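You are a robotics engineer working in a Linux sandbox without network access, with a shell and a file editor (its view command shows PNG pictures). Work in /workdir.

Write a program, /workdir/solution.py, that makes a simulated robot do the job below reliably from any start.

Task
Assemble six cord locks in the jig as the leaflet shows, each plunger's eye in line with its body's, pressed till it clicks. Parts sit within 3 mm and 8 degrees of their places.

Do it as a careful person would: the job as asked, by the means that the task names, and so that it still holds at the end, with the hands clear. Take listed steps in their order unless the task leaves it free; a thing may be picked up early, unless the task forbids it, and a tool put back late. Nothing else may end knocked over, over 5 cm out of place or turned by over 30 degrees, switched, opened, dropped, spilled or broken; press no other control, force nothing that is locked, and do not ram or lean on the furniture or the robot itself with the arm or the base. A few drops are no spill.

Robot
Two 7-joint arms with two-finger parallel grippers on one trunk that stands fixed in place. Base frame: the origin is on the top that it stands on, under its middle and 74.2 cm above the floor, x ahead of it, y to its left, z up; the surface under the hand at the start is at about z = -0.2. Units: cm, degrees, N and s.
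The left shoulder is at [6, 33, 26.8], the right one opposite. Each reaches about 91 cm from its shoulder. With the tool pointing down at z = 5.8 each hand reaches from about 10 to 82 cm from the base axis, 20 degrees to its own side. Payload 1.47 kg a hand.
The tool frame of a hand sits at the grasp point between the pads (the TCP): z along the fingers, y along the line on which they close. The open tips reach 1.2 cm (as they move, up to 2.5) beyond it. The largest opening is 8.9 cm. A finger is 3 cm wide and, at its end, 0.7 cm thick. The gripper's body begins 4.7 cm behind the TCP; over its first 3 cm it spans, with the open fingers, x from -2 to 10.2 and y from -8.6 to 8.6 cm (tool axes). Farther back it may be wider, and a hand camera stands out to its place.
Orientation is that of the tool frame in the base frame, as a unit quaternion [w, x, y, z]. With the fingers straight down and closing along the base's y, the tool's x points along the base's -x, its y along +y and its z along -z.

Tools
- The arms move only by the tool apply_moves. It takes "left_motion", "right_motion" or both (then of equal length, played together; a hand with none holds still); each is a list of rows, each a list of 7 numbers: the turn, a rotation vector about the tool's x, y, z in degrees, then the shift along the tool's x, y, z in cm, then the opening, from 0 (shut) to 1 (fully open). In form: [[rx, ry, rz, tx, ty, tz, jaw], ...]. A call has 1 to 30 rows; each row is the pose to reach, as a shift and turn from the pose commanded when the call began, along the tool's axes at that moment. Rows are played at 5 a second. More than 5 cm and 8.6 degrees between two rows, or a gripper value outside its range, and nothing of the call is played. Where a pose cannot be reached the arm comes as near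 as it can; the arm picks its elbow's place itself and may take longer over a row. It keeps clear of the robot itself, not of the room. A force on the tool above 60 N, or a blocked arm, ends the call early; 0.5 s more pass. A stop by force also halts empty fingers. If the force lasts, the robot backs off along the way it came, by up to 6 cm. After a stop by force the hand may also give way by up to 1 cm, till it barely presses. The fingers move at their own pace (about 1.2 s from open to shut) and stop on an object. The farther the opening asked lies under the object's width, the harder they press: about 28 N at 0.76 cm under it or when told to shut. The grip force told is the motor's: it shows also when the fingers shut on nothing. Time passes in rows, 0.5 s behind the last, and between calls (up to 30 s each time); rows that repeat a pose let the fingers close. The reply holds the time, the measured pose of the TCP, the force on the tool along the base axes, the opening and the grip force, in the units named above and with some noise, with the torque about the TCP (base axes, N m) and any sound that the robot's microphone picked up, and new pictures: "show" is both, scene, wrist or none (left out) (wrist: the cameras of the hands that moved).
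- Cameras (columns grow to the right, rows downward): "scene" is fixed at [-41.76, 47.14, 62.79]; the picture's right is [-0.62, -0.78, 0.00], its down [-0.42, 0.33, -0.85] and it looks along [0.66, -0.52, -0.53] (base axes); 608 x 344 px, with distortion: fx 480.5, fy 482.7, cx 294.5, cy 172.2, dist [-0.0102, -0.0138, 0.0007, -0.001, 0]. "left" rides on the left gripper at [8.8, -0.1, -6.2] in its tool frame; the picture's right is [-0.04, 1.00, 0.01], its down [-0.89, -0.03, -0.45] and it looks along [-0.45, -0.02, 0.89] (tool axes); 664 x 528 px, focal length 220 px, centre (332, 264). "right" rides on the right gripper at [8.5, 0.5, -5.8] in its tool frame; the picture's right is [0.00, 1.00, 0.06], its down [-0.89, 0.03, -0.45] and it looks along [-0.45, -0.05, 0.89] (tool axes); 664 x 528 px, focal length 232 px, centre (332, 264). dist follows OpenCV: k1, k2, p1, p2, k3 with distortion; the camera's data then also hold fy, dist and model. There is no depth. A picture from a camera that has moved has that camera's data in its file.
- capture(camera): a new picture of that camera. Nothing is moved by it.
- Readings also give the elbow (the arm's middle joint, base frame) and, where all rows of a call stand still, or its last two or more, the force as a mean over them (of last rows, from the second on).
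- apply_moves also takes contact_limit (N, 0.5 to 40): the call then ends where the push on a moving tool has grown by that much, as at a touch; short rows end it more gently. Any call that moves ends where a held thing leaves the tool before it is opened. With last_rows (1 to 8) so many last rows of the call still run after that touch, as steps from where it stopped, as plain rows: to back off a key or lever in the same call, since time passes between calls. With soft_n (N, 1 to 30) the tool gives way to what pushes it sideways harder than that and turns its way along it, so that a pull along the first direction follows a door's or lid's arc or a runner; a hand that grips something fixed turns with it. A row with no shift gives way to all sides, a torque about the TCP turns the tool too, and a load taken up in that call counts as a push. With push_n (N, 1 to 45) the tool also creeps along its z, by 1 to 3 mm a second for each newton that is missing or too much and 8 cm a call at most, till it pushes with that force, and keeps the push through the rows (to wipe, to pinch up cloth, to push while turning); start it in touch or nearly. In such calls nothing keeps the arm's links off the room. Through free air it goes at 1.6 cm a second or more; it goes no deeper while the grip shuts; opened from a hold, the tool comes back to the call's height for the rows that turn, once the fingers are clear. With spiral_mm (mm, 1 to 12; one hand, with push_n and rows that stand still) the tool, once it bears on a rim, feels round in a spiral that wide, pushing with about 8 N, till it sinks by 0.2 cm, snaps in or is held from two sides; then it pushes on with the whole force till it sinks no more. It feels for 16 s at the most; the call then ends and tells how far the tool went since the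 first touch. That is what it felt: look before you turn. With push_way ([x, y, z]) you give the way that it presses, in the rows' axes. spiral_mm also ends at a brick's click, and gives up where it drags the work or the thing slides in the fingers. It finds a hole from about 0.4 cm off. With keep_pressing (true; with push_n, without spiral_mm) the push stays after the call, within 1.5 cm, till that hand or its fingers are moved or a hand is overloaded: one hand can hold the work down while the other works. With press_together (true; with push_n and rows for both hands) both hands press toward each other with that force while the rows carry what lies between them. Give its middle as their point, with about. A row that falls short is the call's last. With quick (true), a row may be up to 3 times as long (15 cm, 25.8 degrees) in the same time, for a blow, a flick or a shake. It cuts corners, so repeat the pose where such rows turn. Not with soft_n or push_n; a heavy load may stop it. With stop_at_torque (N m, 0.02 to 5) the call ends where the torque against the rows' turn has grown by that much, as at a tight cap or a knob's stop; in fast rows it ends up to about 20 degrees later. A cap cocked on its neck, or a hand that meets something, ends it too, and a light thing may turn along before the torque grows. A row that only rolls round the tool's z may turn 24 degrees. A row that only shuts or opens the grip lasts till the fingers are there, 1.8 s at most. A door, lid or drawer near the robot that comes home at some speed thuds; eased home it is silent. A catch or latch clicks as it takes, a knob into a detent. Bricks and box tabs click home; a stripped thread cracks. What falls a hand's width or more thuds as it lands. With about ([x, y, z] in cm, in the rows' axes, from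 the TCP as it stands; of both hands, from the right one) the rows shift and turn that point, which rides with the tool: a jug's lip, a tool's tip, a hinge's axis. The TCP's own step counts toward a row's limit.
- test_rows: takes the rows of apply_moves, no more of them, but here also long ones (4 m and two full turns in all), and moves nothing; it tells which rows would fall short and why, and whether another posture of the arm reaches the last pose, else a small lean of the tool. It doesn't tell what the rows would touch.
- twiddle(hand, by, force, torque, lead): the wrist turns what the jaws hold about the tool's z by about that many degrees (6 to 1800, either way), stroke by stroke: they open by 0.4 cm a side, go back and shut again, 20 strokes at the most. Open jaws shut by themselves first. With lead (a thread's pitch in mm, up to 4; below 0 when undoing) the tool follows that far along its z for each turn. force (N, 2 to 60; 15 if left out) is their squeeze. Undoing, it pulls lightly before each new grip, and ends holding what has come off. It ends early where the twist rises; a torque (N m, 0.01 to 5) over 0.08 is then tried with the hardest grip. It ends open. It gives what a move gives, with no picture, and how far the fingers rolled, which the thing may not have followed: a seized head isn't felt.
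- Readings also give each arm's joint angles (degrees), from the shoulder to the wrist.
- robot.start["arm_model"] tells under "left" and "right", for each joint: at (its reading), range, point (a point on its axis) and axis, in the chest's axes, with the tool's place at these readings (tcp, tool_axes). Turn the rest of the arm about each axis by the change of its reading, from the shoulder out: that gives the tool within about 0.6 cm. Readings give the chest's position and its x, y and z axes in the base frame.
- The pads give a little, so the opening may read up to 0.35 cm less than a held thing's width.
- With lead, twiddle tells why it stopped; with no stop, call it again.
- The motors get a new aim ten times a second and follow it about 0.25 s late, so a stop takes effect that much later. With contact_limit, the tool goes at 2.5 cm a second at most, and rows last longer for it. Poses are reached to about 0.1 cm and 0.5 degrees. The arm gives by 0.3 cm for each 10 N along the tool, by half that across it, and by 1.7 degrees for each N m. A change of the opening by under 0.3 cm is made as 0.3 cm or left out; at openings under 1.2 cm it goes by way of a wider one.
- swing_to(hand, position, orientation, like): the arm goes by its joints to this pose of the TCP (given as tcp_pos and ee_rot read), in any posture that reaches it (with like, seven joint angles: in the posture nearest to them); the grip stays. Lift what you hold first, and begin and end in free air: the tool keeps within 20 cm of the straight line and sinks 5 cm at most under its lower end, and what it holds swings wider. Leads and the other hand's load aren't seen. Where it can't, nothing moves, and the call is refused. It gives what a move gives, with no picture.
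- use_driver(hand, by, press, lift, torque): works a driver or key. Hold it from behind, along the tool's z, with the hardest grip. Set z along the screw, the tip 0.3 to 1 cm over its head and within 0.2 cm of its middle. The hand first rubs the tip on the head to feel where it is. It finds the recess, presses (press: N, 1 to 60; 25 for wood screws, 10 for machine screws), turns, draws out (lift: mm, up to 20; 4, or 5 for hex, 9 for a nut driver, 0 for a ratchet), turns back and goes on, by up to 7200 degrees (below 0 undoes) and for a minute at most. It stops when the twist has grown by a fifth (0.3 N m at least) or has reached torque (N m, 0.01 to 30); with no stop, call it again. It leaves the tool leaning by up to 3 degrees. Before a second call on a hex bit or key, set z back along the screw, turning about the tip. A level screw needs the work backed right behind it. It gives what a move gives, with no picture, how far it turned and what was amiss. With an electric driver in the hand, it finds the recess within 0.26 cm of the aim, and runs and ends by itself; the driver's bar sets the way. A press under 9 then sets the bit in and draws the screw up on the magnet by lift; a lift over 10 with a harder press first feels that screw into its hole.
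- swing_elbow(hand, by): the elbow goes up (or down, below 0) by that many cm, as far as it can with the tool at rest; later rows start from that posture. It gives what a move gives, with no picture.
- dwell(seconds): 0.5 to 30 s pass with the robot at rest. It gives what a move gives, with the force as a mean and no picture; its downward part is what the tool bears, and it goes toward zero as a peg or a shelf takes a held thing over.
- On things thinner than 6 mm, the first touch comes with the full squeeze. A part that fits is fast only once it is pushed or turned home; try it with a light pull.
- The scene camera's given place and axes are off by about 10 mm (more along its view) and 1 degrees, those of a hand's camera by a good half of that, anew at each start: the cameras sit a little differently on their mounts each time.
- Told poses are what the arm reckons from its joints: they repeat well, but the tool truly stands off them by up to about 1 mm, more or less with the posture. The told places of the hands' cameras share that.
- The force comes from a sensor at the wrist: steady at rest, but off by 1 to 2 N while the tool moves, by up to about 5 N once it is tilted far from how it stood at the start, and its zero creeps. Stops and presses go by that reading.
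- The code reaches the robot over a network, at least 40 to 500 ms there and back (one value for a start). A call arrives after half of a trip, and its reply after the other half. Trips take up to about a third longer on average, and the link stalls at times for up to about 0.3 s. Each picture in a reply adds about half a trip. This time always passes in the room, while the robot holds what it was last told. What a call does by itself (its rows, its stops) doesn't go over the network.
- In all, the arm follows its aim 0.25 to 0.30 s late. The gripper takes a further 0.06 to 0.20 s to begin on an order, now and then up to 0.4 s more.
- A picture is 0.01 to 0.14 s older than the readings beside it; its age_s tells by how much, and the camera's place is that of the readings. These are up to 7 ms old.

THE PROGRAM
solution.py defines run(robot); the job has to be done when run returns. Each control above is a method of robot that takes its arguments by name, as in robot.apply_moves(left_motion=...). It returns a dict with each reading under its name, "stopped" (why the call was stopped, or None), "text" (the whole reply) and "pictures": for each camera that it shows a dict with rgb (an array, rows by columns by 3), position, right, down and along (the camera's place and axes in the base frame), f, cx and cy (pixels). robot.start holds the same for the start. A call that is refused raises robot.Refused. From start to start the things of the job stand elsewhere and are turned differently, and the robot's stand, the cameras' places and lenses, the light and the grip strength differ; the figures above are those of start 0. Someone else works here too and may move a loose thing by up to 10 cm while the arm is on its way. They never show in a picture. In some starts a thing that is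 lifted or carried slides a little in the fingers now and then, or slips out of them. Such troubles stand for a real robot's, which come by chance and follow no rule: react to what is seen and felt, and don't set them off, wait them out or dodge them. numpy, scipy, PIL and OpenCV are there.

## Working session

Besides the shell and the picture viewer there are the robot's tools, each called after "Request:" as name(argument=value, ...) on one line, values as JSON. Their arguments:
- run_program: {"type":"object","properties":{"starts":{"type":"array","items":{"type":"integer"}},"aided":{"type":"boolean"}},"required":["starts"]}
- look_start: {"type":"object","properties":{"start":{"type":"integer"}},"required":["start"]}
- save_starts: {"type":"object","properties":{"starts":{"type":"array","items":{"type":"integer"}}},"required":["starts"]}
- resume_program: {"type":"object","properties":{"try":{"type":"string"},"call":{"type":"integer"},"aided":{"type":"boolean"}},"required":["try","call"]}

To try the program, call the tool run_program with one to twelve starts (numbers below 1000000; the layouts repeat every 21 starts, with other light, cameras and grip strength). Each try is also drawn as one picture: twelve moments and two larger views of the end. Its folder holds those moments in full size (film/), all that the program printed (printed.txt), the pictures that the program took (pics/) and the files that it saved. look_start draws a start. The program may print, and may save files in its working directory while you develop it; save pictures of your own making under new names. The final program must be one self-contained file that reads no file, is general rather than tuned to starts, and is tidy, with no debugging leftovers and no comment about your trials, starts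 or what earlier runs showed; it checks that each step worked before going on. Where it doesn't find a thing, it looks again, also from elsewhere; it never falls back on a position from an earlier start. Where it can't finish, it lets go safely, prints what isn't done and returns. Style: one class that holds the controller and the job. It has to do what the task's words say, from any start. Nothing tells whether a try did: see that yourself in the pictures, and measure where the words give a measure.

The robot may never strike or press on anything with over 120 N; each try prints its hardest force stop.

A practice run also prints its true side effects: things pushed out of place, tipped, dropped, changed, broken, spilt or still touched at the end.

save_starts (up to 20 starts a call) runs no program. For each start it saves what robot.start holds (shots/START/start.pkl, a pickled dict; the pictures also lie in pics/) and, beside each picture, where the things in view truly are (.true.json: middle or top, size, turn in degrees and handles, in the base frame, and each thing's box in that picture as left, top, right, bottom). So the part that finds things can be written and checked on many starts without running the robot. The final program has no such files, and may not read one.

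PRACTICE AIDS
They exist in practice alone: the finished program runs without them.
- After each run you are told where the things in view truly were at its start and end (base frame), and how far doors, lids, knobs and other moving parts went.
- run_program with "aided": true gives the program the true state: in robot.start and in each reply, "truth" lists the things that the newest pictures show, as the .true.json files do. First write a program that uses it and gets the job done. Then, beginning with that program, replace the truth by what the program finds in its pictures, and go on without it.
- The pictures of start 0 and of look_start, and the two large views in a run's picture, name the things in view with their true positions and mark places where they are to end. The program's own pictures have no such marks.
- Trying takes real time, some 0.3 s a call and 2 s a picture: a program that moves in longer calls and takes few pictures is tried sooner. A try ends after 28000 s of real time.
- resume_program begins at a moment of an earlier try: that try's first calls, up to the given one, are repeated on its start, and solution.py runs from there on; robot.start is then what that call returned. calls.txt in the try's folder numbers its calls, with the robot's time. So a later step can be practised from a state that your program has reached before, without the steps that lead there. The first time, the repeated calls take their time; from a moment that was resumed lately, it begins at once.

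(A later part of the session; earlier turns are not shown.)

```bash
cd /workdir && ls && wc -l src/*.py && cat src/00_head.py src/05_util.py src/07_shapes.py src/08_things.py src/10_init.py
```

```text
dev
pics
runs
shots
solution.py
src
start0
   39 src/00_head.py
   64 src/05_util.py
   61 src/07_shapes.py
   14 src/08_things.py
   20 src/10_init.py
  190 src/20_kin.py
  168 src/30_move.py
  137 src/40_camera.py
   56 src/45_fit.py
  159 src/50_survey.py
  908 total
"""Assemble six barrel cord locks in their jig, as the leaflet shows.

Units are cm, degrees and N. A pose is a 4 x 4 matrix in the base frame.
"""
import heapq
import itertools
from types import SimpleNamespace as Record

import cv2
import numpy as np
from scipy import ndimage
from scipy.spatial.transform import Rotation

X, Y, Z = np.eye(3)
HANDS = ("left", "right")
POINTING_DOWN = np.diag([-1.0, 1.0, -1.0])

# How far the tool may stand off its aim, since the arm moves in small steps.
LEAST_STEP = np.array([0.07] * 3 + [0.4] * 3)

# The gripper: its widest gap, and how far the tips reach past the TCP at a gap.
WIDEST = 8.89
TIP_REACH = ([0.0, 1.0, 1.7, 3.0, 5.0, 7.0, 8.89], [2.45, 2.5, 2.52, 2.5, 2.28, 1.85, 1.2])

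# Balls that cover an arm: link, middle (from the shoulder, joints at zero), radius.
ARM_BALLS = np.array([
    [0, 0, 0, -25, 6.3], [0, 0, 0, -18, 5], [0, 0, 0, -12, 5], [0, 0, 0, -6, 5.3],
    [1, 0, 0, 0, 5.5], [2, 0, 7, 0, 5.2], [2, 0, 8, 6, 4], [2, 0, 5, 12, 5], [2, 0, 0, 16, 5],
    [3, 0, 0, 22, 5], [3, 5.3, 0, 29.3, 5.2], [4, 5.3, -6, 29.3, 5], [4, 1, -7, 36, 4],
    [4, -2.5, -3, 41, 4.7], [4, -2.5, 0, 45, 4.5], [5, -2.5, 0, 50, 4.2], [5, -2.5, -3.5, 54, 4],
    [5, -2.5, -7, 58, 3.3], [5, -2.5, -6, 63.5, 4.2], [6, -2.5, 0, 63.5, 4],
    [6, -10.1, 0, 61.5, 4], [6, -9.5, 0, 66, 4.3]])

# Balls that cover the gripper's body: middle in the tool frame, radius.
PALM_BALLS = np.array([
    [0, 0, -17.5, 4.2], [0, 1.8, -13, 3.8], [0, -1.8, -13, 3.8], [0, 2.4, -9.5, 3.2],
    [0, -2.4, -9.5, 3.2], [0, 3, -6.8, 2.5], [0, -3, -6.8, 2.5], [0, 0, -6.8, 2.5],
    [-4.3, 0, -9.7, 2.2], [-4.3, 0, -11.3, 2.2], [5.5, 0, -11, 1.3]])


def unit(v):
    v = np.asarray(v, float)
    return v / np.maximum(np.linalg.norm(v, axis=-1, keepdims=True), 1e-12)


def turn(axis, degrees):
    """The rotation matrix about an axis; a stack of them for an array of angles."""
    return Rotation.from_rotvec(np.radians(degrees)[..., None] * unit(axis)).as_matrix()


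def turn_vector(matrix):
    return Rotation.from_matrix(matrix).as_rotvec(degrees=True)


def angle_about(axis, a, b):
    """The angle that takes a to b about an axis."""
    a, b = (v - axis * np.sum(v * axis, -1, keepdims=True) for v in (a, b))
    return np.degrees(np.arctan2(np.sum(np.cross(a, b) * axis, -1), np.sum(a * b, -1)))


def wrap(degrees, period=360.0):
    return (degrees + period / 2) % period - period / 2


def pose_of(position=(0, 0, 0), rotation=np.eye(3)):
    shape = np.broadcast_shapes(np.shape(position)[:-1], np.shape(rotation)[:-2])
    pose = np.zeros(shape + (4, 4))
    pose[..., :3, :3], pose[..., :3, 3], pose[..., 3, 3] = rotation, position, 1
    return pose


def small_pose(six):
    """The pose for a shift and a rotation vector."""
    return pose_of(six[:3], Rotation.from_rotvec(six[3:], degrees=True).as_matrix())


def raised(pose, by):
    return pose_of(Z * by) @ pose


def placed(pose, points):
    """Points of a frame (or a stack of frames) in its parent's coordinates."""
    return points @ np.swapaxes(pose[..., :3, :3], -1, -2) + pose[..., None, :3, 3]


def box(pose, half, rounding=0.0):
    return Record(pose=pose, half=np.array(half, float), rounding=rounding)


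def box_distance(points, solid):
    """Signed distance from a box whose upright edges are rounded."""
    d = np.abs((points - solid.pose[:3, 3]) @ solid.pose[:3, :3]) - solid.half
    a, b = d[..., 0] + solid.rounding, d[..., 1] + solid.rounding
    flat = np.hypot(np.maximum(a, 0), np.maximum(b, 0)) + np.minimum(np.maximum(a, b), 0)
    a, b = flat - solid.rounding, d[..., 2]
    return np.hypot(np.maximum(a, 0), np.maximum(b, 0)) + np.minimum(np.maximum(a, b), 0)


def clearance(points, radii, solids):
    """The least gap between balls (last but one axis) and any of the boxes."""
    gaps = [(box_distance(points, solid) - radii).min(-1) for solid in solids]
    return np.min(gaps, axis=0) if gaps else np.full(points.shape[:-2], 99.0)



def ring(radius, flat=np.inf, count=40):
    """The outline of a circle with two flats."""
    angles = (np.arange(count) + 0.5) * 2 * np.pi / count
    return np.c_[radius * np.cos(angles), np.clip(radius * np.sin(angles), -flat, flat)]


def plate(length, width, cut):
    """The outline of a rectangle with its corners cut."""
    a, b = length / 2, width / 2
    half = np.array([(a, cut - b), (a, b - cut), (a - cut, b), (cut - a, b), (-a, b - cut)])
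    half = np.concatenate([np.linspace(p, q, int(np.linalg.norm(q - p) / 0.4) + 1, endpoint=False)
                           for p, q in zip(half, half[1:])])
    return np.r_[half, -half]


def level(outline, height):
    return np.c_[outline, np.full(len(outline), height)]


def eyes(radius, flat, size, height):
    """The two mouths of a hole that crosses a barrel along y."""
    x, z = ring(size, count=20).T
    y = np.minimum(np.sqrt(radius ** 2 - x ** 2), flat)
    return [np.c_[x, side * y, z + height] for side in (1, -1)]


def make_shape(prisms, holes=()):
    """A thing made of convex prisms (outline, foot, top), with the rims of its holes."""
    shape = Record(hulls=[], faces=[], holes=list(holes))
    loops = list(holes)
    for outline, foot, top in prisms:
        sides = unit(np.roll(outline, -1, 0) - outline) @ [[0, -1], [1, 0]]
        shape.faces.append((np.r_[level(sides, 0), [Z, -Z]],
                            np.r_[np.sum(sides * outline, 1), top, -foot]))
        loops += [level(outline, foot), level(outline, top)]
        shape.hulls.append(np.concatenate(loops[-2:]))
    shape.points = np.concatenate([(loop + np.roll(loop, 1, 0)) / 2 for loop in loops])
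    shape.tangents = np.concatenate([loop - np.roll(loop, 1, 0) for loop in loops])
    return shape


def visible_edges(shape, eye):
    """Points and tangents of the edges and flanks that are seen from a place in the shape's frame."""
    points, tangents = [shape.points], [shape.tangents]
    for hull in shape.hulls:
        foot, top = np.split(hull, 2)
        bearing = angle_about(Z, -eye, foot - eye)
        if np.ptp(bearing) < 170:
            count = int((top[0, 2] - foot[0, 2]) / 0.14)
            for i in (bearing.argmin(), bearing.argmax()):
                points.append(np.linspace(foot[i], top[i], count + 2)[1:-1])
                tangents.append(np.tile(0.14 * Z, (count, 1)))
    points, tangents = np.concatenate(points), np.concatenate(tangents)
    seen = np.ones(len(points), bool)
    for normals, offsets in shape.faces:
        rates = (eye - points) @ normals.T + 1e-9
        shares = (offsets - 0.02 - points @ normals.T) / rates
        seen &= np.where(rates < 0, shares, 0).max(1).clip(0) > np.where(rates > 0, shares, 1).min(1)
    return points[seen], tangents[seen]


# The things at their nominal size. A part's frame has z up its axis from the end that goes in
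# first, and y through its eye. The jig's frame lies on its top, x along the nests from 1 to 6.
PITCH, JIG_HEIGHT, NEST_DEPTH = 3.8, 1.5, 0.9
NESTS = np.outer((np.arange(6) - 2.5) * PITCH, X)
JIG = make_shape([(plate(23.9, 4.91, 0.36) - [0, 0.4], -JIG_HEIGHT, 0)],
                 [level(ring(0.995, 0.9, 24), 0) + nest for nest in NESTS])
SHAPES = {
    "body": make_shape([(ring(0.835, 0.745), 0, 2.57)],
                       [level(ring(0.57, count=28), 2.57), *eyes(0.835, 0.745, 0.29, 1.86)]),
    "spring": make_shape([(ring(0.49, count=28), 0, 1.3)]),
    "plunger": make_shape([(ring(0.515, count=28), 0.03, 1.48), (ring(0.825, 0.725), 1.48, 2.0)],
                          eyes(0.515, 0.515, 0.27, 0.69))}

class CordLockJob:
    """The controller of both arms, their eyes, and the job itself."""

    def __init__(self, robot):
        self.robot = robot
        self.reply = robot.start
        self.arms = {hand: self.describe_arm(hand) for hand in HANDS}
        self.table = 0.0
        self.scale = 1.0
        self.jig = None
        self.leaflet = None
        self.racks = []
        self.parts = []
        self.views = []
        self.matches = np.zeros((0, 6))
        self.trunk = [box(pose_of([0, 0, 4]), [5.4, 5.4, 4], 5.4),
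                      box(pose_of([-1.3, 0, 9.2]), [10, 2.8, 1.4]),
                      box(pose_of([-11, 0, 47], turn(Y, -18)), [2.2, 2.2, 39], 2.2)]
```

```bash
cd /workdir && cat src/20_kin.py src/30_move.py
```

```text
    # ------------------------------------------------------------ kinematics

    def describe_arm(self, hand):
        """The arm's geometry with all joints at zero, and its present state."""
        start = self.robot.start
        model, chest = start["arm_model"][hand], np.array(start["chest position"])
        tool = pose_of(chest + model["tcp"],
                       Rotation.from_matrix(np.transpose(model["tool_axes"])).as_matrix())
        arm = Record(hand=hand, limits=np.array(model["range"]), axes=unit(model["axis"]),
                     points=chest + model["point"], gap=start[hand + "_finger_gap"], load=None)
        links = self.links(arm, -np.array(model["at"]))[1:]
        arm.axes = np.round(np.einsum("nij,nj->ni", links[:, :3, :3], arm.axes))
        arm.points = placed(links, arm.points[:, None])[:, 0]
        arm.tool = links[-1] @ tool
        arm.aim = self.told_pose(arm)
        arm.mount = np.linalg.inv(arm.aim) @ self.told_camera(start["pictures"][hand])
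        arm.errors = np.zeros(12)
        return arm

    def other(self, arm):
        return self.arms["left" if arm.hand == "right" else "right"]

    def joints(self, arm):
        return np.array(self.reply[arm.hand + "_joint angles"])

    def told_pose(self, arm):
        quaternion = np.roll(self.reply[arm.hand + "_ee_rot"], -1)
        return pose_of(self.reply[arm.hand + "_tcp_pos"], Rotation.from_quat(quaternion).as_matrix())

    @staticmethod
    def links(arm, joints):
        """How far the foot and each link have moved from where they are at zero."""
        frames = [np.broadcast_to(np.eye(4), joints.shape[:-1] + (4, 4))]
        for i in range(7):
            rotation = turn(arm.axes[i], joints[..., i])
            frames.append(frames[-1] @ pose_of(arm.points[i] - rotation @ arm.points[i], rotation))
        return np.stack(frames, -3)

    def forward(self, arm, joints):
        return self.links(arm, joints)[..., 7, :, :] @ arm.tool

    def sag(self, arm, joints, errors):
        """What takes a told pose to the true one, given the errors of the joint readings."""
        return (self.forward(arm, joints + np.r_[errors[6:], 0])
                @ np.linalg.inv(self.forward(arm, joints)))

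    def tool_pose(self, arm):
        return self.sag(arm, self.joints(arm), arm.errors) @ self.told_pose(arm)

    def follow(self, arm, joints, pose):
        """The joints that reach a nearby pose with the least change; None if there are none."""
        for _ in range(30):
            links = self.links(arm, joints)[1:]
            tool = links[-1] @ arm.tool
            error = np.r_[(pose[:3, 3] - tool[:3, 3]) / 30,
                          np.radians(turn_vector(pose[:3, :3] @ tool[:3, :3].T))]
            if np.abs(error).max() < 1e-3:
                return joints
            axes = np.einsum("nij,nj->ni", links[:, :3, :3], arm.axes)
            levers = tool[:3, 3] - placed(links, arm.points[:, None])[:, 0]
            rates = np.c_[np.cross(axes, levers) / 30, axes]
            step = np.degrees(rates @ np.linalg.solve(rates.T @ rates + 1e-4 * np.eye(6), error))
            joints = joints + step * min(1, 12 / np.abs(step).max())
        return None

    @staticmethod
    def inverse(arm, pose):
        """All postures that reach a pose, in closed form for a sweep of the last joint."""
        shoulder, elbow, wrist = arm.points[[0, 3, 4]]
        sense, upper, fore = arm.axes[0, 2], elbow - shoulder, wrist - elbow
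        last = np.arange(-172.0, 173.0, 4.0)
        hand = pose[:3, :3] @ arm.tool[:3, :3].T @ turn(Z, -sense * last)
        span = pose[:3, 3] - hand @ (arm.tool[:3, 3] - wrist) - shoulder
        cosine = ((np.sum(span ** 2, 1) - upper @ upper - fore @ fore)
                  / (2 * np.linalg.norm(upper) * np.linalg.norm(fore)))
        bend = np.degrees(np.arccos(np.clip(cosine, -1, 1))) + angle_about(Y, fore, upper)
        bent = turn(Y, bend)
        folded, line = unit(upper + bent @ fore), unit(span)
        side = unit(np.cross(Z, line))
        aligned = (np.stack([line, side, np.cross(line, side)], -1)
                   @ np.stack([folded, Y + 0 * folded, np.cross(folded, Y)], -2))
        fifth, sixth = aligned @ bent @ Z, hand @ Y
        along5, along6 = np.sum(fifth * line, 1), np.sum(sixth * line, 1)
        square = -along5 * along6 / np.sqrt((1 - along5 ** 2) * (1 - along6 ** 2) + 1e-12)
        valid = (np.abs(cosine) < 0.97) & (np.abs(square) < 1)
        found = []
        for sign in (1, -1):
            swivel = (angle_about(line, fifth, sixth)
                      + sign * np.degrees(np.arccos(np.clip(square, -1, 1))))
            r = turn(line, swivel) @ aligned
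            w = np.swapaxes(r @ bent, 1, 2) @ hand
            for lean in (1, -1):
                angles = np.degrees([
                    sense * np.arctan2(lean * r[:, 1, 2], lean * r[:, 0, 2]),
                    lean * np.arccos(np.clip(r[:, 2, 2], -1, 1)),
                    sense * np.arctan2(lean * r[:, 2, 1], -lean * r[:, 2, 0]), np.radians(bend),
                    sense * np.arctan2(-w[:, 0, 1], w[:, 1, 1]),
                    np.arctan2(-w[:, 2, 0], w[:, 2, 2]), np.radians(last)])
                found.append(angles.T[valid])
        found = np.concatenate(found)
        return found[np.all((found > arm.limits[:, 0] + 3) & (found < arm.limits[:, 1] - 3), 1)]

    @staticmethod
    def tip_reach(gap):
        return np.interp(gap, *TIP_REACH)

    def finger_points(self, gap):
        """Points over the last 3 cm of both fingers, in the tool frame."""
        blade = itertools.product(np.linspace(-1.5, 1.5, 7), (0, 0.7), (0, 0.6, 1.2, 2, 3))
        rib = itertools.product((-0.8, 0, 0.8), (1.35,), (1.2, 2, 3))
        one = np.array([*blade, *rib]) * [1, 1, -1] + [0, gap / 2, self.tip_reach(gap)]
        return np.r_[one, one * [1, -1, 1]]

    def hand_balls(self, arm, gap, fingers=True):
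        """Balls that cover the gripper and its camera, with or without the finger ends."""
        one = [[0, 4.2, -7.1, 1.3], [0, 2.7, -5.9, 1.2], [0, 1.1, -4.6, 1.6]]
        if fingers:
            one += [[x, 0.5, z, 0.9] for x in (-0.9, 0.9) for z in (-0.6, -1.9, -3.2)]
        one = np.array(one) + [0, gap / 2, self.tip_reach(gap), 0]
        camera = np.r_[arm.mount[:3, 3] - 1.8 * arm.mount[:3, 2], 2.6]
        balls = np.r_[PALM_BALLS, [camera], one, one * [1, -1, 1, 1]]
        if fingers and arm.load is not None:
            balls = np.r_[balls, [np.r_[arm.load[:3, 3], 1.4]]]
        return balls

    def hand_gap(self, arm, pose, gap, solids, fingers=True):
        balls = self.hand_balls(arm, gap, fingers)
        return clearance(placed(pose, balls[:, :3]), balls[:, 3], solids)

    def arm_balls(self, arm, joints):
        """Middles and radii of the balls on the arm, followed by those on its hand."""
        links, hand = self.links(arm, joints), self.hand_balls(arm, arm.gap)
        middles = placed(links[..., ARM_BALLS[:, 0].astype(int), :, :],
                         (ARM_BALLS[:, 1:4] + arm.points[0])[:, None])[..., 0, :]
        return (np.concatenate([middles, placed(links[..., 7, :, :] @ arm.tool, hand[:, :3])], -2),
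                np.r_[ARM_BALLS[:, 4], hand[:, 3]])

    def gaps(self, arm, joints, other_joints=None):
        """For each posture: the gap to the robot itself, of the links to the room, of the hand."""
        middles, radii = self.arm_balls(arm, joints)
        other, count = self.other(arm), len(ARM_BALLS)
        theirs, their_radii = self.arm_balls(
            other, self.joints(other) if other_joints is None else other_joints)

        def between(mine, far, far_radii):
            apart = np.linalg.norm(middles[:, mine, None] - far[..., None, :, :], axis=-1)
            return (apart - radii[mine, None] - far_radii).min((1, 2))

        own = np.min([between(slice(16, None), middles[:, :10], radii[:10]),
                      between(slice(count + 1, None), middles[:, 10:18], radii[10:18]) + 1.5,
                      between(slice(5, None), theirs, their_radii),
                      clearance(middles[:, 5:], radii[5:], self.trunk)], axis=0)
        room = self.furniture()
        return (own, clearance(middles[:, 5:count], radii[5:count], room),
                clearance(middles[:, count:], radii[count:], room + self.part_boxes()))

    def strain(self, arm, joints, other_joints=None):
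        """How awkward each posture is; infinite where it is not allowed."""
        own, room, _ = self.gaps(arm, joints, other_joints)
        margin = np.minimum(joints - arm.limits[:, 0], arm.limits[:, 1] - joints)
        wanted = np.array([60, 30, 60, 12, 40, 30, 30])
        elbow = placed(self.links(arm, joints)[:, 3], arm.points[3:4])[:, 0]
        cost = (4 * np.sum(np.maximum(0, 1 - margin / wanted) ** 2, 1)
                + ((57 - elbow[:, 2]) / 20) ** 2 + np.sum((joints[:, [2, 4]] / 150) ** 2, 1)
                + (np.maximum(0, 5 - own) / 2) ** 2 + (np.maximum(0, 7 - room) / 3) ** 2)
        allowed = (own > 0.6) & (room > 2.5) & (margin.min(1) > 2.5) & (elbow[:, 2] > 26)
        return np.where(allowed, cost, np.inf)

    def postures(self, arm, pose):
        """Allowed postures for a pose while the other arm is parked, with their strain."""
        joints = self.inverse(arm, pose)
        if not len(joints):
            return joints, np.zeros(0)
        cost = self.strain(arm, joints, self.parking(self.other(arm)))
        return joints[np.isfinite(cost)], cost[np.isfinite(cost)]

    def least_strain(self, arm, pose):
        return self.postures(arm, pose)[1].min(initial=np.inf)

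    @staticmethod
    def upright(arm, heading, last, bend=130):
        """A compact posture with the tool high up and pointing down."""
        return np.array([arm.axes[0, 2] * heading, -40, 0, bend, 0, 220 - bend, last], float)

    def parking(self, arm):
        """The posture in which an idle arm faces away from the work."""
        work = (self.jig.pose[:3, 3] if self.jig else 30 * X) - arm.points[0]
        away = np.degrees(np.arctan2(work[1], work[0])) + 80
        return self.upright(arm, away, self.joints(arm)[6], 95)

    # ---------------------------------------------------------------- motion

    @staticmethod
    def line(start, end, step=4.5, spin=None):
        """Poses along a straight way; spin is the turn about the vertical taken on it."""
        turned = end[:3, :3] @ start[:3, :3].T
        if spin is None:
            spin = np.degrees(np.arctan2(turned[1, 0] - turned[0, 1], turned[0, 0] + turned[1, 1]))
        rest, shift = turn_vector(turn(Z, -spin) @ turned), end[:3, 3] - start[:3, 3]
        count = int(max(np.linalg.norm(shift) / step, np.hypot(spin, np.linalg.norm(rest)) / 8)) + 1
        share = np.arange(1, count + 1) / count
        tilts = Rotation.from_rotvec(np.outer(share, rest), degrees=True).as_matrix()
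        return list(pose_of(start[:3, 3] + np.outer(share, shift),
                            turn(Z, share * spin) @ tilts @ start[:3, :3]))

    @staticmethod
    def rows(arm, poses):
        steps = np.linalg.inv(arm.aim) @ np.array(poses)
        opening = np.full(len(steps), np.clip(arm.gap / WIDEST, 0, 1))
        return {arm.hand + "_motion":
                np.c_[turn_vector(steps[:, :3, :3]), steps[:, :3, 3], opening].tolist()}

    def arrived(self, arm, goal):
        """Note where the arm is now aimed, and tell whether that is the goal."""
        off = np.linalg.inv(goal) @ self.told_pose(arm)
        off = np.r_[off[:3, 3], turn_vector(off[:3, :3])]
        beyond = off - np.clip(off, -LEAST_STEP, LEAST_STEP)
        there = not self.reply["stopped"] and np.all(np.abs(beyond) < 7 * LEAST_STEP)
        arm.aim = goal @ small_pose(beyond if there else off)
        return there

    def play(self, arm, poses, **options):
        """Take the tool through the poses; False if it was stopped or fell short."""
        for first in range(0, len(poses), 30):
            chunk = poses[first:first + 30]
            self.reply = self.robot.apply_moves(**self.rows(arm, chunk), **options)
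            if not self.arrived(arm, chunk[-1]):
                return False
        return True

    def slide(self, arm, goal, step=4.5, **options):
        return self.play(arm, self.line(arm.aim, goal, step), **options)

    def set_gap(self, arm, gap):
        arm.gap = gap
        self.play(arm, [arm.aim] * 2)
        return self.reply[arm.hand + "_finger_gap"]

    def way_is_free(self, arm, joints):
        """Whether a run of postures keeps its distance, or at least what its ends have."""
        fading = np.linalg.norm(self.forward(arm, joints)[:, None, :3, 3]
                                - self.forward(arm, joints[[0, -1]])[:, :3, 3], axis=-1)
        for gap, wanted in zip(self.gaps(arm, joints), (2.0, 3.5, 1.8)):
            if np.any(gap < np.minimum(wanted, (gap[[0, -1]] - 0.3 + 0.1 * fading).min(1))):
                return False
        return bool(np.all((joints[1:] > arm.limits[:, 0] + 2) & (joints[1:] < arm.limits[:, 1] - 2)))

    def swing_is_free(self, arm, start, end):
        joints = np.linspace(start, end, int(np.abs(end - start)[:6].max() / 3) + 12)
        way = self.forward(arm, joints)[:, :3, 3]
        chord = way[-1] - way[0]
        share = np.clip((way - way[0]) @ chord / max(chord @ chord, 1e-6), 0, 1)
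        return (np.linalg.norm(way - way[0] - np.outer(share, chord), axis=1).max() < 18
                and way[:, 2].min() > min(way[0, 2], way[-1, 2]) - 4 and self.way_is_free(arm, joints))

    def route(self, arm, goal, refused):
        """The shortest chain of free swings to a posture, or None."""
        start = self.joints(arm)
        stops = [start, goal]
        for joints in (start, (start + goal) / 2, goal):
            tool = self.forward(arm, joints)
            out = tool[:3, 3] - arm.points[0]
            stops += [self.follow(arm, joints, raised(tool, by)) for by in (5, 12, 22)]
            stops.append(self.upright(arm, np.degrees(np.arctan2(out[1], out[0])), joints[6]))
        stops = [joints for joints in stops if joints is not None]
        length = np.array([[np.linalg.norm(a - b) + 40 for b in stops] for a in stops])
        chains = [(0, *via, 1) for count in range(4)
                  for via in itertools.permutations(range(2, len(stops)), count)]
        free = {(a, b): False for a, b in itertools.permutations(range(len(stops)), 2)
                if any(np.abs(leg - [stops[a], stops[b]]).max() < 6 for leg in refused)}
        for chain in sorted(chains, key=lambda c: length[c[:-1], c[1:]].sum()):
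            legs = list(zip(chain, chain[1:]))
            if not all(free.get(leg, True) for leg in legs):
                continue
            for a, b in legs:
                if (a, b) not in free:
                    free[a, b] = self.swing_is_free(arm, stops[a], stops[b])
                if not free[a, b]:
                    break
            else:
                return [stops[i] for i in chain[1:]]
        return None

    def swing(self, arm, goal, pose=None):
        """Go to a posture by the joints; False if there is no free way."""
        refused = []
        for _ in range(12):
            stops = self.route(arm, goal, refused)
            if not stops:
                return False
            target = pose if pose is not None and len(stops) == 1 else self.forward(arm, stops[0])
            try:
                self.reply = self.robot.swing_to(
                    hand=arm.hand, position=target[:3, 3].tolist(), like=stops[0].tolist(),
                    orientation=np.roll(Rotation.from_matrix(target[:3, :3]).as_quat(), 1).tolist())
            except self.robot.Refused:
                refused.append(np.array([self.joints(arm), stops[0]]))
                continue
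            there = self.arrived(arm, target)
            if not there or len(stops) == 1:
                return there
        return False

    def park(self, arm):
        goal = self.parking(arm)
        return np.abs(self.joints(arm) - goal).max() < 8 or self.swing(arm, goal)

    def straight_way(self, arm, goal, tolerated):
        """Poses that lead level with the higher end to the goal, if the arm can follow them."""
        height = max(arm.aim[2, 3], goal[2, 3])
        begin, end = (raised(pose, height - pose[2, 3]) for pose in (arm.aim, goal))
        spin = angle_about(Z, arm.aim[:3, 1], goal[:3, 1])
        for level, by in itertools.product((False, True), (spin, spin - 360 * np.sign(spin))):
            if abs(by) > 230:
                continue
            poses = (self.line(arm.aim, begin) + self.line(begin, end, spin=by) + self.line(end, goal)
                     if level else self.line(arm.aim, goal, spin=by))
            joints = [self.joints(arm)]
            for pose in poses:
                joints.append(self.follow(arm, joints[-1], pose))
                if joints[-1] is None:
                    break
            else:
                joints = np.array(joints)
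                if self.strain(arm, joints[-1:])[0] < tolerated and self.way_is_free(arm, joints):
                    return poses
        return None

    def travel(self, arm, goal):
        """Bring the tool through free air to a pose, with the other arm out of the way."""
        joints, cost = self.postures(arm, goal)
        if not len(joints) or not self.park(self.other(arm)):
            return False
        poses = self.straight_way(arm, goal, cost.min() + 1.0)
        if poses and self.play(arm, poses):
            return True
        for _ in range(3):
            best = np.argmin(cost + np.linalg.norm(joints - self.joints(arm), axis=1) / 300)
            if np.isfinite(cost[best]) and self.swing(arm, joints[best], goal):
                return True
            cost[np.abs(joints - joints[best]).max(1) < 20] = np.inf
        poses = self.straight_way(arm, goal, np.inf)
        return bool(poses) and self.play(arm, poses)

    def easiest(self, options, patience=250):
        """Yield options (cost, arm, poses), best first, with the strain of their poses counted in."""
        queue = [(option.cost, i, 0) for i, option in enumerate(options)]
        heapq.heapify(queue)
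        while queue:
            cost, i, done = heapq.heappop(queue)
            if done == len(options[i].poses):
                options[i].cost = cost
                yield options[i]
            elif patience > 0:
                patience -= 1
                cost += self.least_strain(options[i].arm, options[i].poses[done])
                if np.isfinite(cost):
                    heapq.heappush(queue, (cost, i, done + 1))
```

```bash
cd /workdir && cat src/40_camera.py src/45_fit.py
```

```text
    # --------------------------------------------------------------- cameras

    @staticmethod
    def told_camera(picture):
        axes = np.transpose([picture["right"], picture["down"], picture["along"]])
        return pose_of(picture["position"], Rotation.from_matrix(axes).as_matrix())

    def make_view(self, arm, picture):
        view = Record(arm=arm, rgb=np.ascontiguousarray(picture["rgb"], np.uint8), f=picture["f"],
                      centre=np.array([picture["cx"], picture["cy"]]) - 0.5,
                      told=self.told_camera(picture), tool=self.told_pose(arm),
                      joints=self.joints(arm), gap=self.reply[arm.hand + "_finger_gap"], marks=None)
        self.locate_view(view)
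        return view

    def locate_view(self, view):
        """Work out where a picture was truly taken, and what the hand hides of it."""
        arm = view.arm
        view.pose = self.sag(arm, view.joints, arm.errors) @ view.told @ small_pose(arm.errors[:6])
        tool = view.pose @ np.linalg.inv(arm.mount)
        inner, tip = view.gap / 2, self.tip_reach(view.gap)
        outlines = [[(2.4, y, z) for y in (-5.3, 5.3) for z in (-4.6, -7.5)]]
        for side in (1, -1):
            outlines += [[(1.6, side * (inner + y), tip - z) for y, z in corners] for corners in (
                ((-0.1, -0.1), (0.8, -0.1), (1.4, 4), (-0.1, 4)),
                ((-0.1, 4), (2, 3.8), (5.3, 7), (0, 7.5), (-1.5, 6)))]
        view.free = np.ones(view.rgb.shape[:2], np.uint8)
        for outline in outlines:
            corners = placed(tool, np.r_[outline, np.multiply(outline, [-1, 1, 1])])
            cv2.fillConvexPoly(view.free, cv2.convexHull(np.int32(self.project(view, corners))), 0)

    def look(self, arm):
        """A picture from a hand that has come to rest."""
        self.play(arm, [arm.aim], show="wrist")
        return self.make_view(arm, self.reply["pictures"][arm.hand])

    @staticmethod
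    def project(view, points):
        local = (points - view.pose[:3, 3]) @ view.pose[:3, :3]
        return view.centre + view.f * local[..., :2] / np.maximum(local[..., 2:], 0.05)

    @staticmethod
    def pick_pixels(image, pixels):
        """The image's values at a grid of pixel places; zero outside it."""
        return cv2.remap(image, np.float32(np.clip(pixels, -9, 9999)), None, cv2.INTER_LINEAR)

    @staticmethod
    def grid(plane, across, down, step):
        """Points of a frame's x-y plane, as rows (y) by columns (x)."""
        x, y = np.meshgrid(np.arange(*across, step), np.arange(*down, step))
        return plane[:3, 3] + x[..., None] * plane[:3, 0] + y[..., None] * plane[:3, 1]

    def in_sight(self, view, points, solids=()):
        """Which points of a grid the picture shows, with none of the boxes in front of them."""
        seen = self.pick_pixels(view.free * np.uint8(255), self.project(view, points)) == 255
        return seen & ~self.screened(view, points, solids)

    @staticmethod
    def screened(view, points, solids):
        hidden = np.zeros(points.shape[:-1], bool)
        for solid in solids:
            eye = (view.pose[:3, 3] - solid.pose[:3, 3]) @ solid.pose[:3, :3]
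            rays = (points - view.pose[:3, 3]) @ solid.pose[:3, :3] + 1e-9
            enter, leave = 0.0, 1.0
            for i in range(3):
                a, b = (solid.half[i] - eye[i]) / rays[..., i], (-solid.half[i] - eye[i]) / rays[..., i]
                enter, leave = np.maximum(enter, np.minimum(a, b)), np.minimum(leave, np.maximum(a, b))
            hidden |= enter < leave
        return hidden

    def match_new_views(self):
        """Pair up the landmarks of each new picture with those of the earlier ones."""
        finder, matcher = cv2.SIFT_create(1200, 3, 0.015, 10, 1.6, True), cv2.BFMatcher()
        for j, view in enumerate(self.views):
            if view.marks is not None:
                continue
            marks, view.looks = finder.detectAndCompute(
                cv2.cvtColor(view.rgb, cv2.COLOR_RGB2GRAY), cv2.erode(view.free, np.ones((9, 9))))
            view.marks = (np.reshape([mark.pt for mark in marks], (-1, 2)) - view.centre) / view.f
            for i, earlier in enumerate(self.views[:j]):
                if min(len(earlier.marks), len(view.marks)) < 10:
                    continue
                pairs = np.reshape([[i, j, *earlier.marks[a.queryIdx], *view.marks[a.trainIdx]]
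                                    for a, b in matcher.knnMatch(earlier.looks, view.looks, k=2)
                                    if a.distance < 0.75 * b.distance], (-1, 6))
                moved = np.linalg.norm(pairs[:, 2:4] - pairs[:, 4:], axis=1) > 0.02
                self.matches = np.r_[self.matches, pairs[moved]]

    @staticmethod
    def cross_rays(cameras, matches):
        """For matched landmarks: how far the rays miss (pixels), where they meet, if that is sound."""
        first, second = (cameras[matches[:, k].astype(int)] for k in (0, 1))
        a, b = (np.einsum("nij,nj->ni", camera[:, :3, :2], marks) + camera[:, :3, 2]
                for camera, marks in ((first, matches[:, 2:4]), (second, matches[:, 4:])))
        base, normal = second[:, :3, 3] - first[:, :3, 3], np.cross(a, b)
        slopes = [np.einsum("nji,nj->ni", camera[:, :3, :2], np.cross(base, ray))
                  for camera, ray in ((first, b), (second, a))]
        miss = 240 * np.sum(normal * base, 1) / (np.linalg.norm(np.hstack(slopes), axis=1) + 1e-9)
        depths = np.array([np.sum(np.cross(base, ray) * normal, 1) for ray in (b, a)])
        depths /= np.sum(normal ** 2, 1) + 1e-12
        sound = np.all((depths > 6) & (depths < 90), 0) & (np.sum(unit(a) * unit(b), 1) < 0.99)
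        return miss, first[:, :3, 3] + a * depths[0][:, None], sound

    def calibrate(self):
        """Find the errors of the camera mounts and joint readings; return the landmarks' places."""
        self.match_new_views()
        arms = list(self.arms.values())
        told = np.array([view.told for view in self.views])
        joints = np.array([view.joints for view in self.views])
        owned = [np.array([view.arm is arm for view in self.views]) for arm in arms]
        spread = np.tile([1.0] * 3 + [0.7] * 3 + [0.015] * 6, 2)

        def cameras(errors):
            poses = told.copy()
            for arm, mine, own in zip(arms, owned, errors.reshape(2, 12)):
                poses[mine] = self.sag(arm, joints[mine], own) @ told[mine] @ small_pose(own[:6])
            return poses

        errors = np.concatenate([arm.errors for arm in arms])
        miss, _, sound = self.cross_rays(cameras(errors), self.matches)
        matches = self.matches[sound & (np.abs(miss) < 30)]
        for tolerance in np.geomspace(8, 0.1, 20).clip(0.35):
            miss = self.cross_rays(cameras(errors), matches)[0]
            weight = 1 / np.sqrt(tolerance ** 2 + miss ** 2)
            slopes = np.transpose([(self.cross_rays(cameras(errors + step), matches)[0] - miss) * 1e4
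                                   for step in 1e-4 * np.eye(24)])
            errors = errors - np.linalg.lstsq(np.r_[slopes * weight[:, None], np.diag(1 / spread)],
                                              np.r_[miss * weight, errors / spread], rcond=None)[0]
        for arm, own in zip(arms, errors.reshape(2, 12)):
            mounts = np.array([np.linalg.inv(v.tool) @ v.told for v in self.views if v.arm is arm])
            mean = Rotation.from_matrix(mounts[:, :3, :3]).mean().as_matrix()
            arm.errors, arm.mount = own, pose_of(mounts[:, :3, 3].mean(0), mean) @ small_pose(own[:6])
        for view in self.views:
            self.locate_view(view)
        miss, points, sound = self.cross_rays(cameras(errors), matches)
        return points[sound & (np.abs(miss) < 1)]


    # ------------------------------------------------- fitting shapes to edges

    def find_edges(self, view, shape, pose, scale, reach, solids=()):
        """Where the picture has the shape's edges: their points, pixels, normals and contrast."""
        points, tangents = visible_edges(shape, (view.pose[:3, 3] - pose[:3, 3]) @ pose[:3, :3] / scale)
        world = placed(pose, points * scale)
        pixels = self.project(view, world)
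        along = self.project(view, placed(pose, (points + tangents) * scale)) - pixels
        normals = unit(along) @ [[0, 1], [-1, 0]]
        steps = np.arange(-reach - 2, reach + 2.1, 0.5)
        places = pixels[:, None] + steps[:, None] * normals[:, None]
        profile = np.mean([self.pick_pixels(view.rgb, places + share * along[:, None])
                           for share in (-0.33, 0, 0.33)], axis=0)
        slope = ndimage.gaussian_filter1d(profile, 1.3, axis=1, order=1, mode="nearest")
        slope = np.linalg.norm(slope - 0.5 * slope.mean(2, keepdims=True), axis=2)
        peaks = (slope == ndimage.maximum_filter1d(slope, 3)) & (np.abs(steps) <= reach)
        best = np.argmax(peaks * slope / (1 + (steps / reach) ** 2), 1).clip(1)
        before, at, after = (slope[np.arange(len(best)), best + k] for k in (-1, 0, 1))
        shift = steps[best] + 0.25 * (after - before) / np.maximum(2 * at - before - after, 1e-6)
        contrast = peaks.any(1) * at ** 2 / (at ** 2 + 1.5 ** 2)
        seen = (self.pick_pixels(view.free, places[:, [1, -2]]).all(1)
                & (np.linalg.norm(along, axis=1) > 0.5) & ~self.screened(view, world, solids))
        return Record(points=points[seen], normals=normals[seen], contrast=contrast[seen],
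                      pixels=(pixels + np.clip(shift, -reach, reach)[:, None] * normals)[seen])

    def fit(self, shape, pose, scale, views, spread, reaches=(4, 3, 2, 2), solids=()):
        """Move a shape onto its edges in the pictures; return pose, scale and how well it fits.

        The spread tells how far it may shift and turn along the base axes, and change its size.
        """
        spread = np.array(spread, float)
        free, change = np.flatnonzero(spread), np.zeros(7)
        middle = placed(pose, shape.points * scale).mean(0)

        def moved(by):
            return pose_of(middle) @ small_pose(by[:6]) @ pose_of(-middle) @ pose, scale + by[6]

        def misses(by):
            trial, size = moved(by)
            return np.concatenate([
                np.sum((self.project(view, placed(trial, e.points * size)) - e.pixels) * e.normals, 1)
                for view, e in zip(views, edges)])

        for reach in reaches:
            edges = [self.find_edges(view, shape, *moved(change), reach, solids) for view in views]
            contrast = np.concatenate([e.contrast for e in edges])
            miss = misses(change)
            slopes = np.transpose([(misses(change + step) - miss) * 1e4 for step in 1e-4 * np.eye(7)[free]])
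            for tolerance in (reach / 2, reach / 4, reach / 4):
                weight = np.sqrt(contrast / (tolerance ** 2 + miss ** 2))
                step = np.linalg.lstsq(np.r_[slopes * weight[:, None], np.diag(1 / spread[free])],
                                       np.r_[miss * weight, change[free] / spread[free]], rcond=None)[0]
                change[free] -= step
                miss = miss - slopes @ step
        return *moved(change), np.sum(contrast * np.exp(-(miss / 0.8) ** 2)) / (len(miss) + 10)
```

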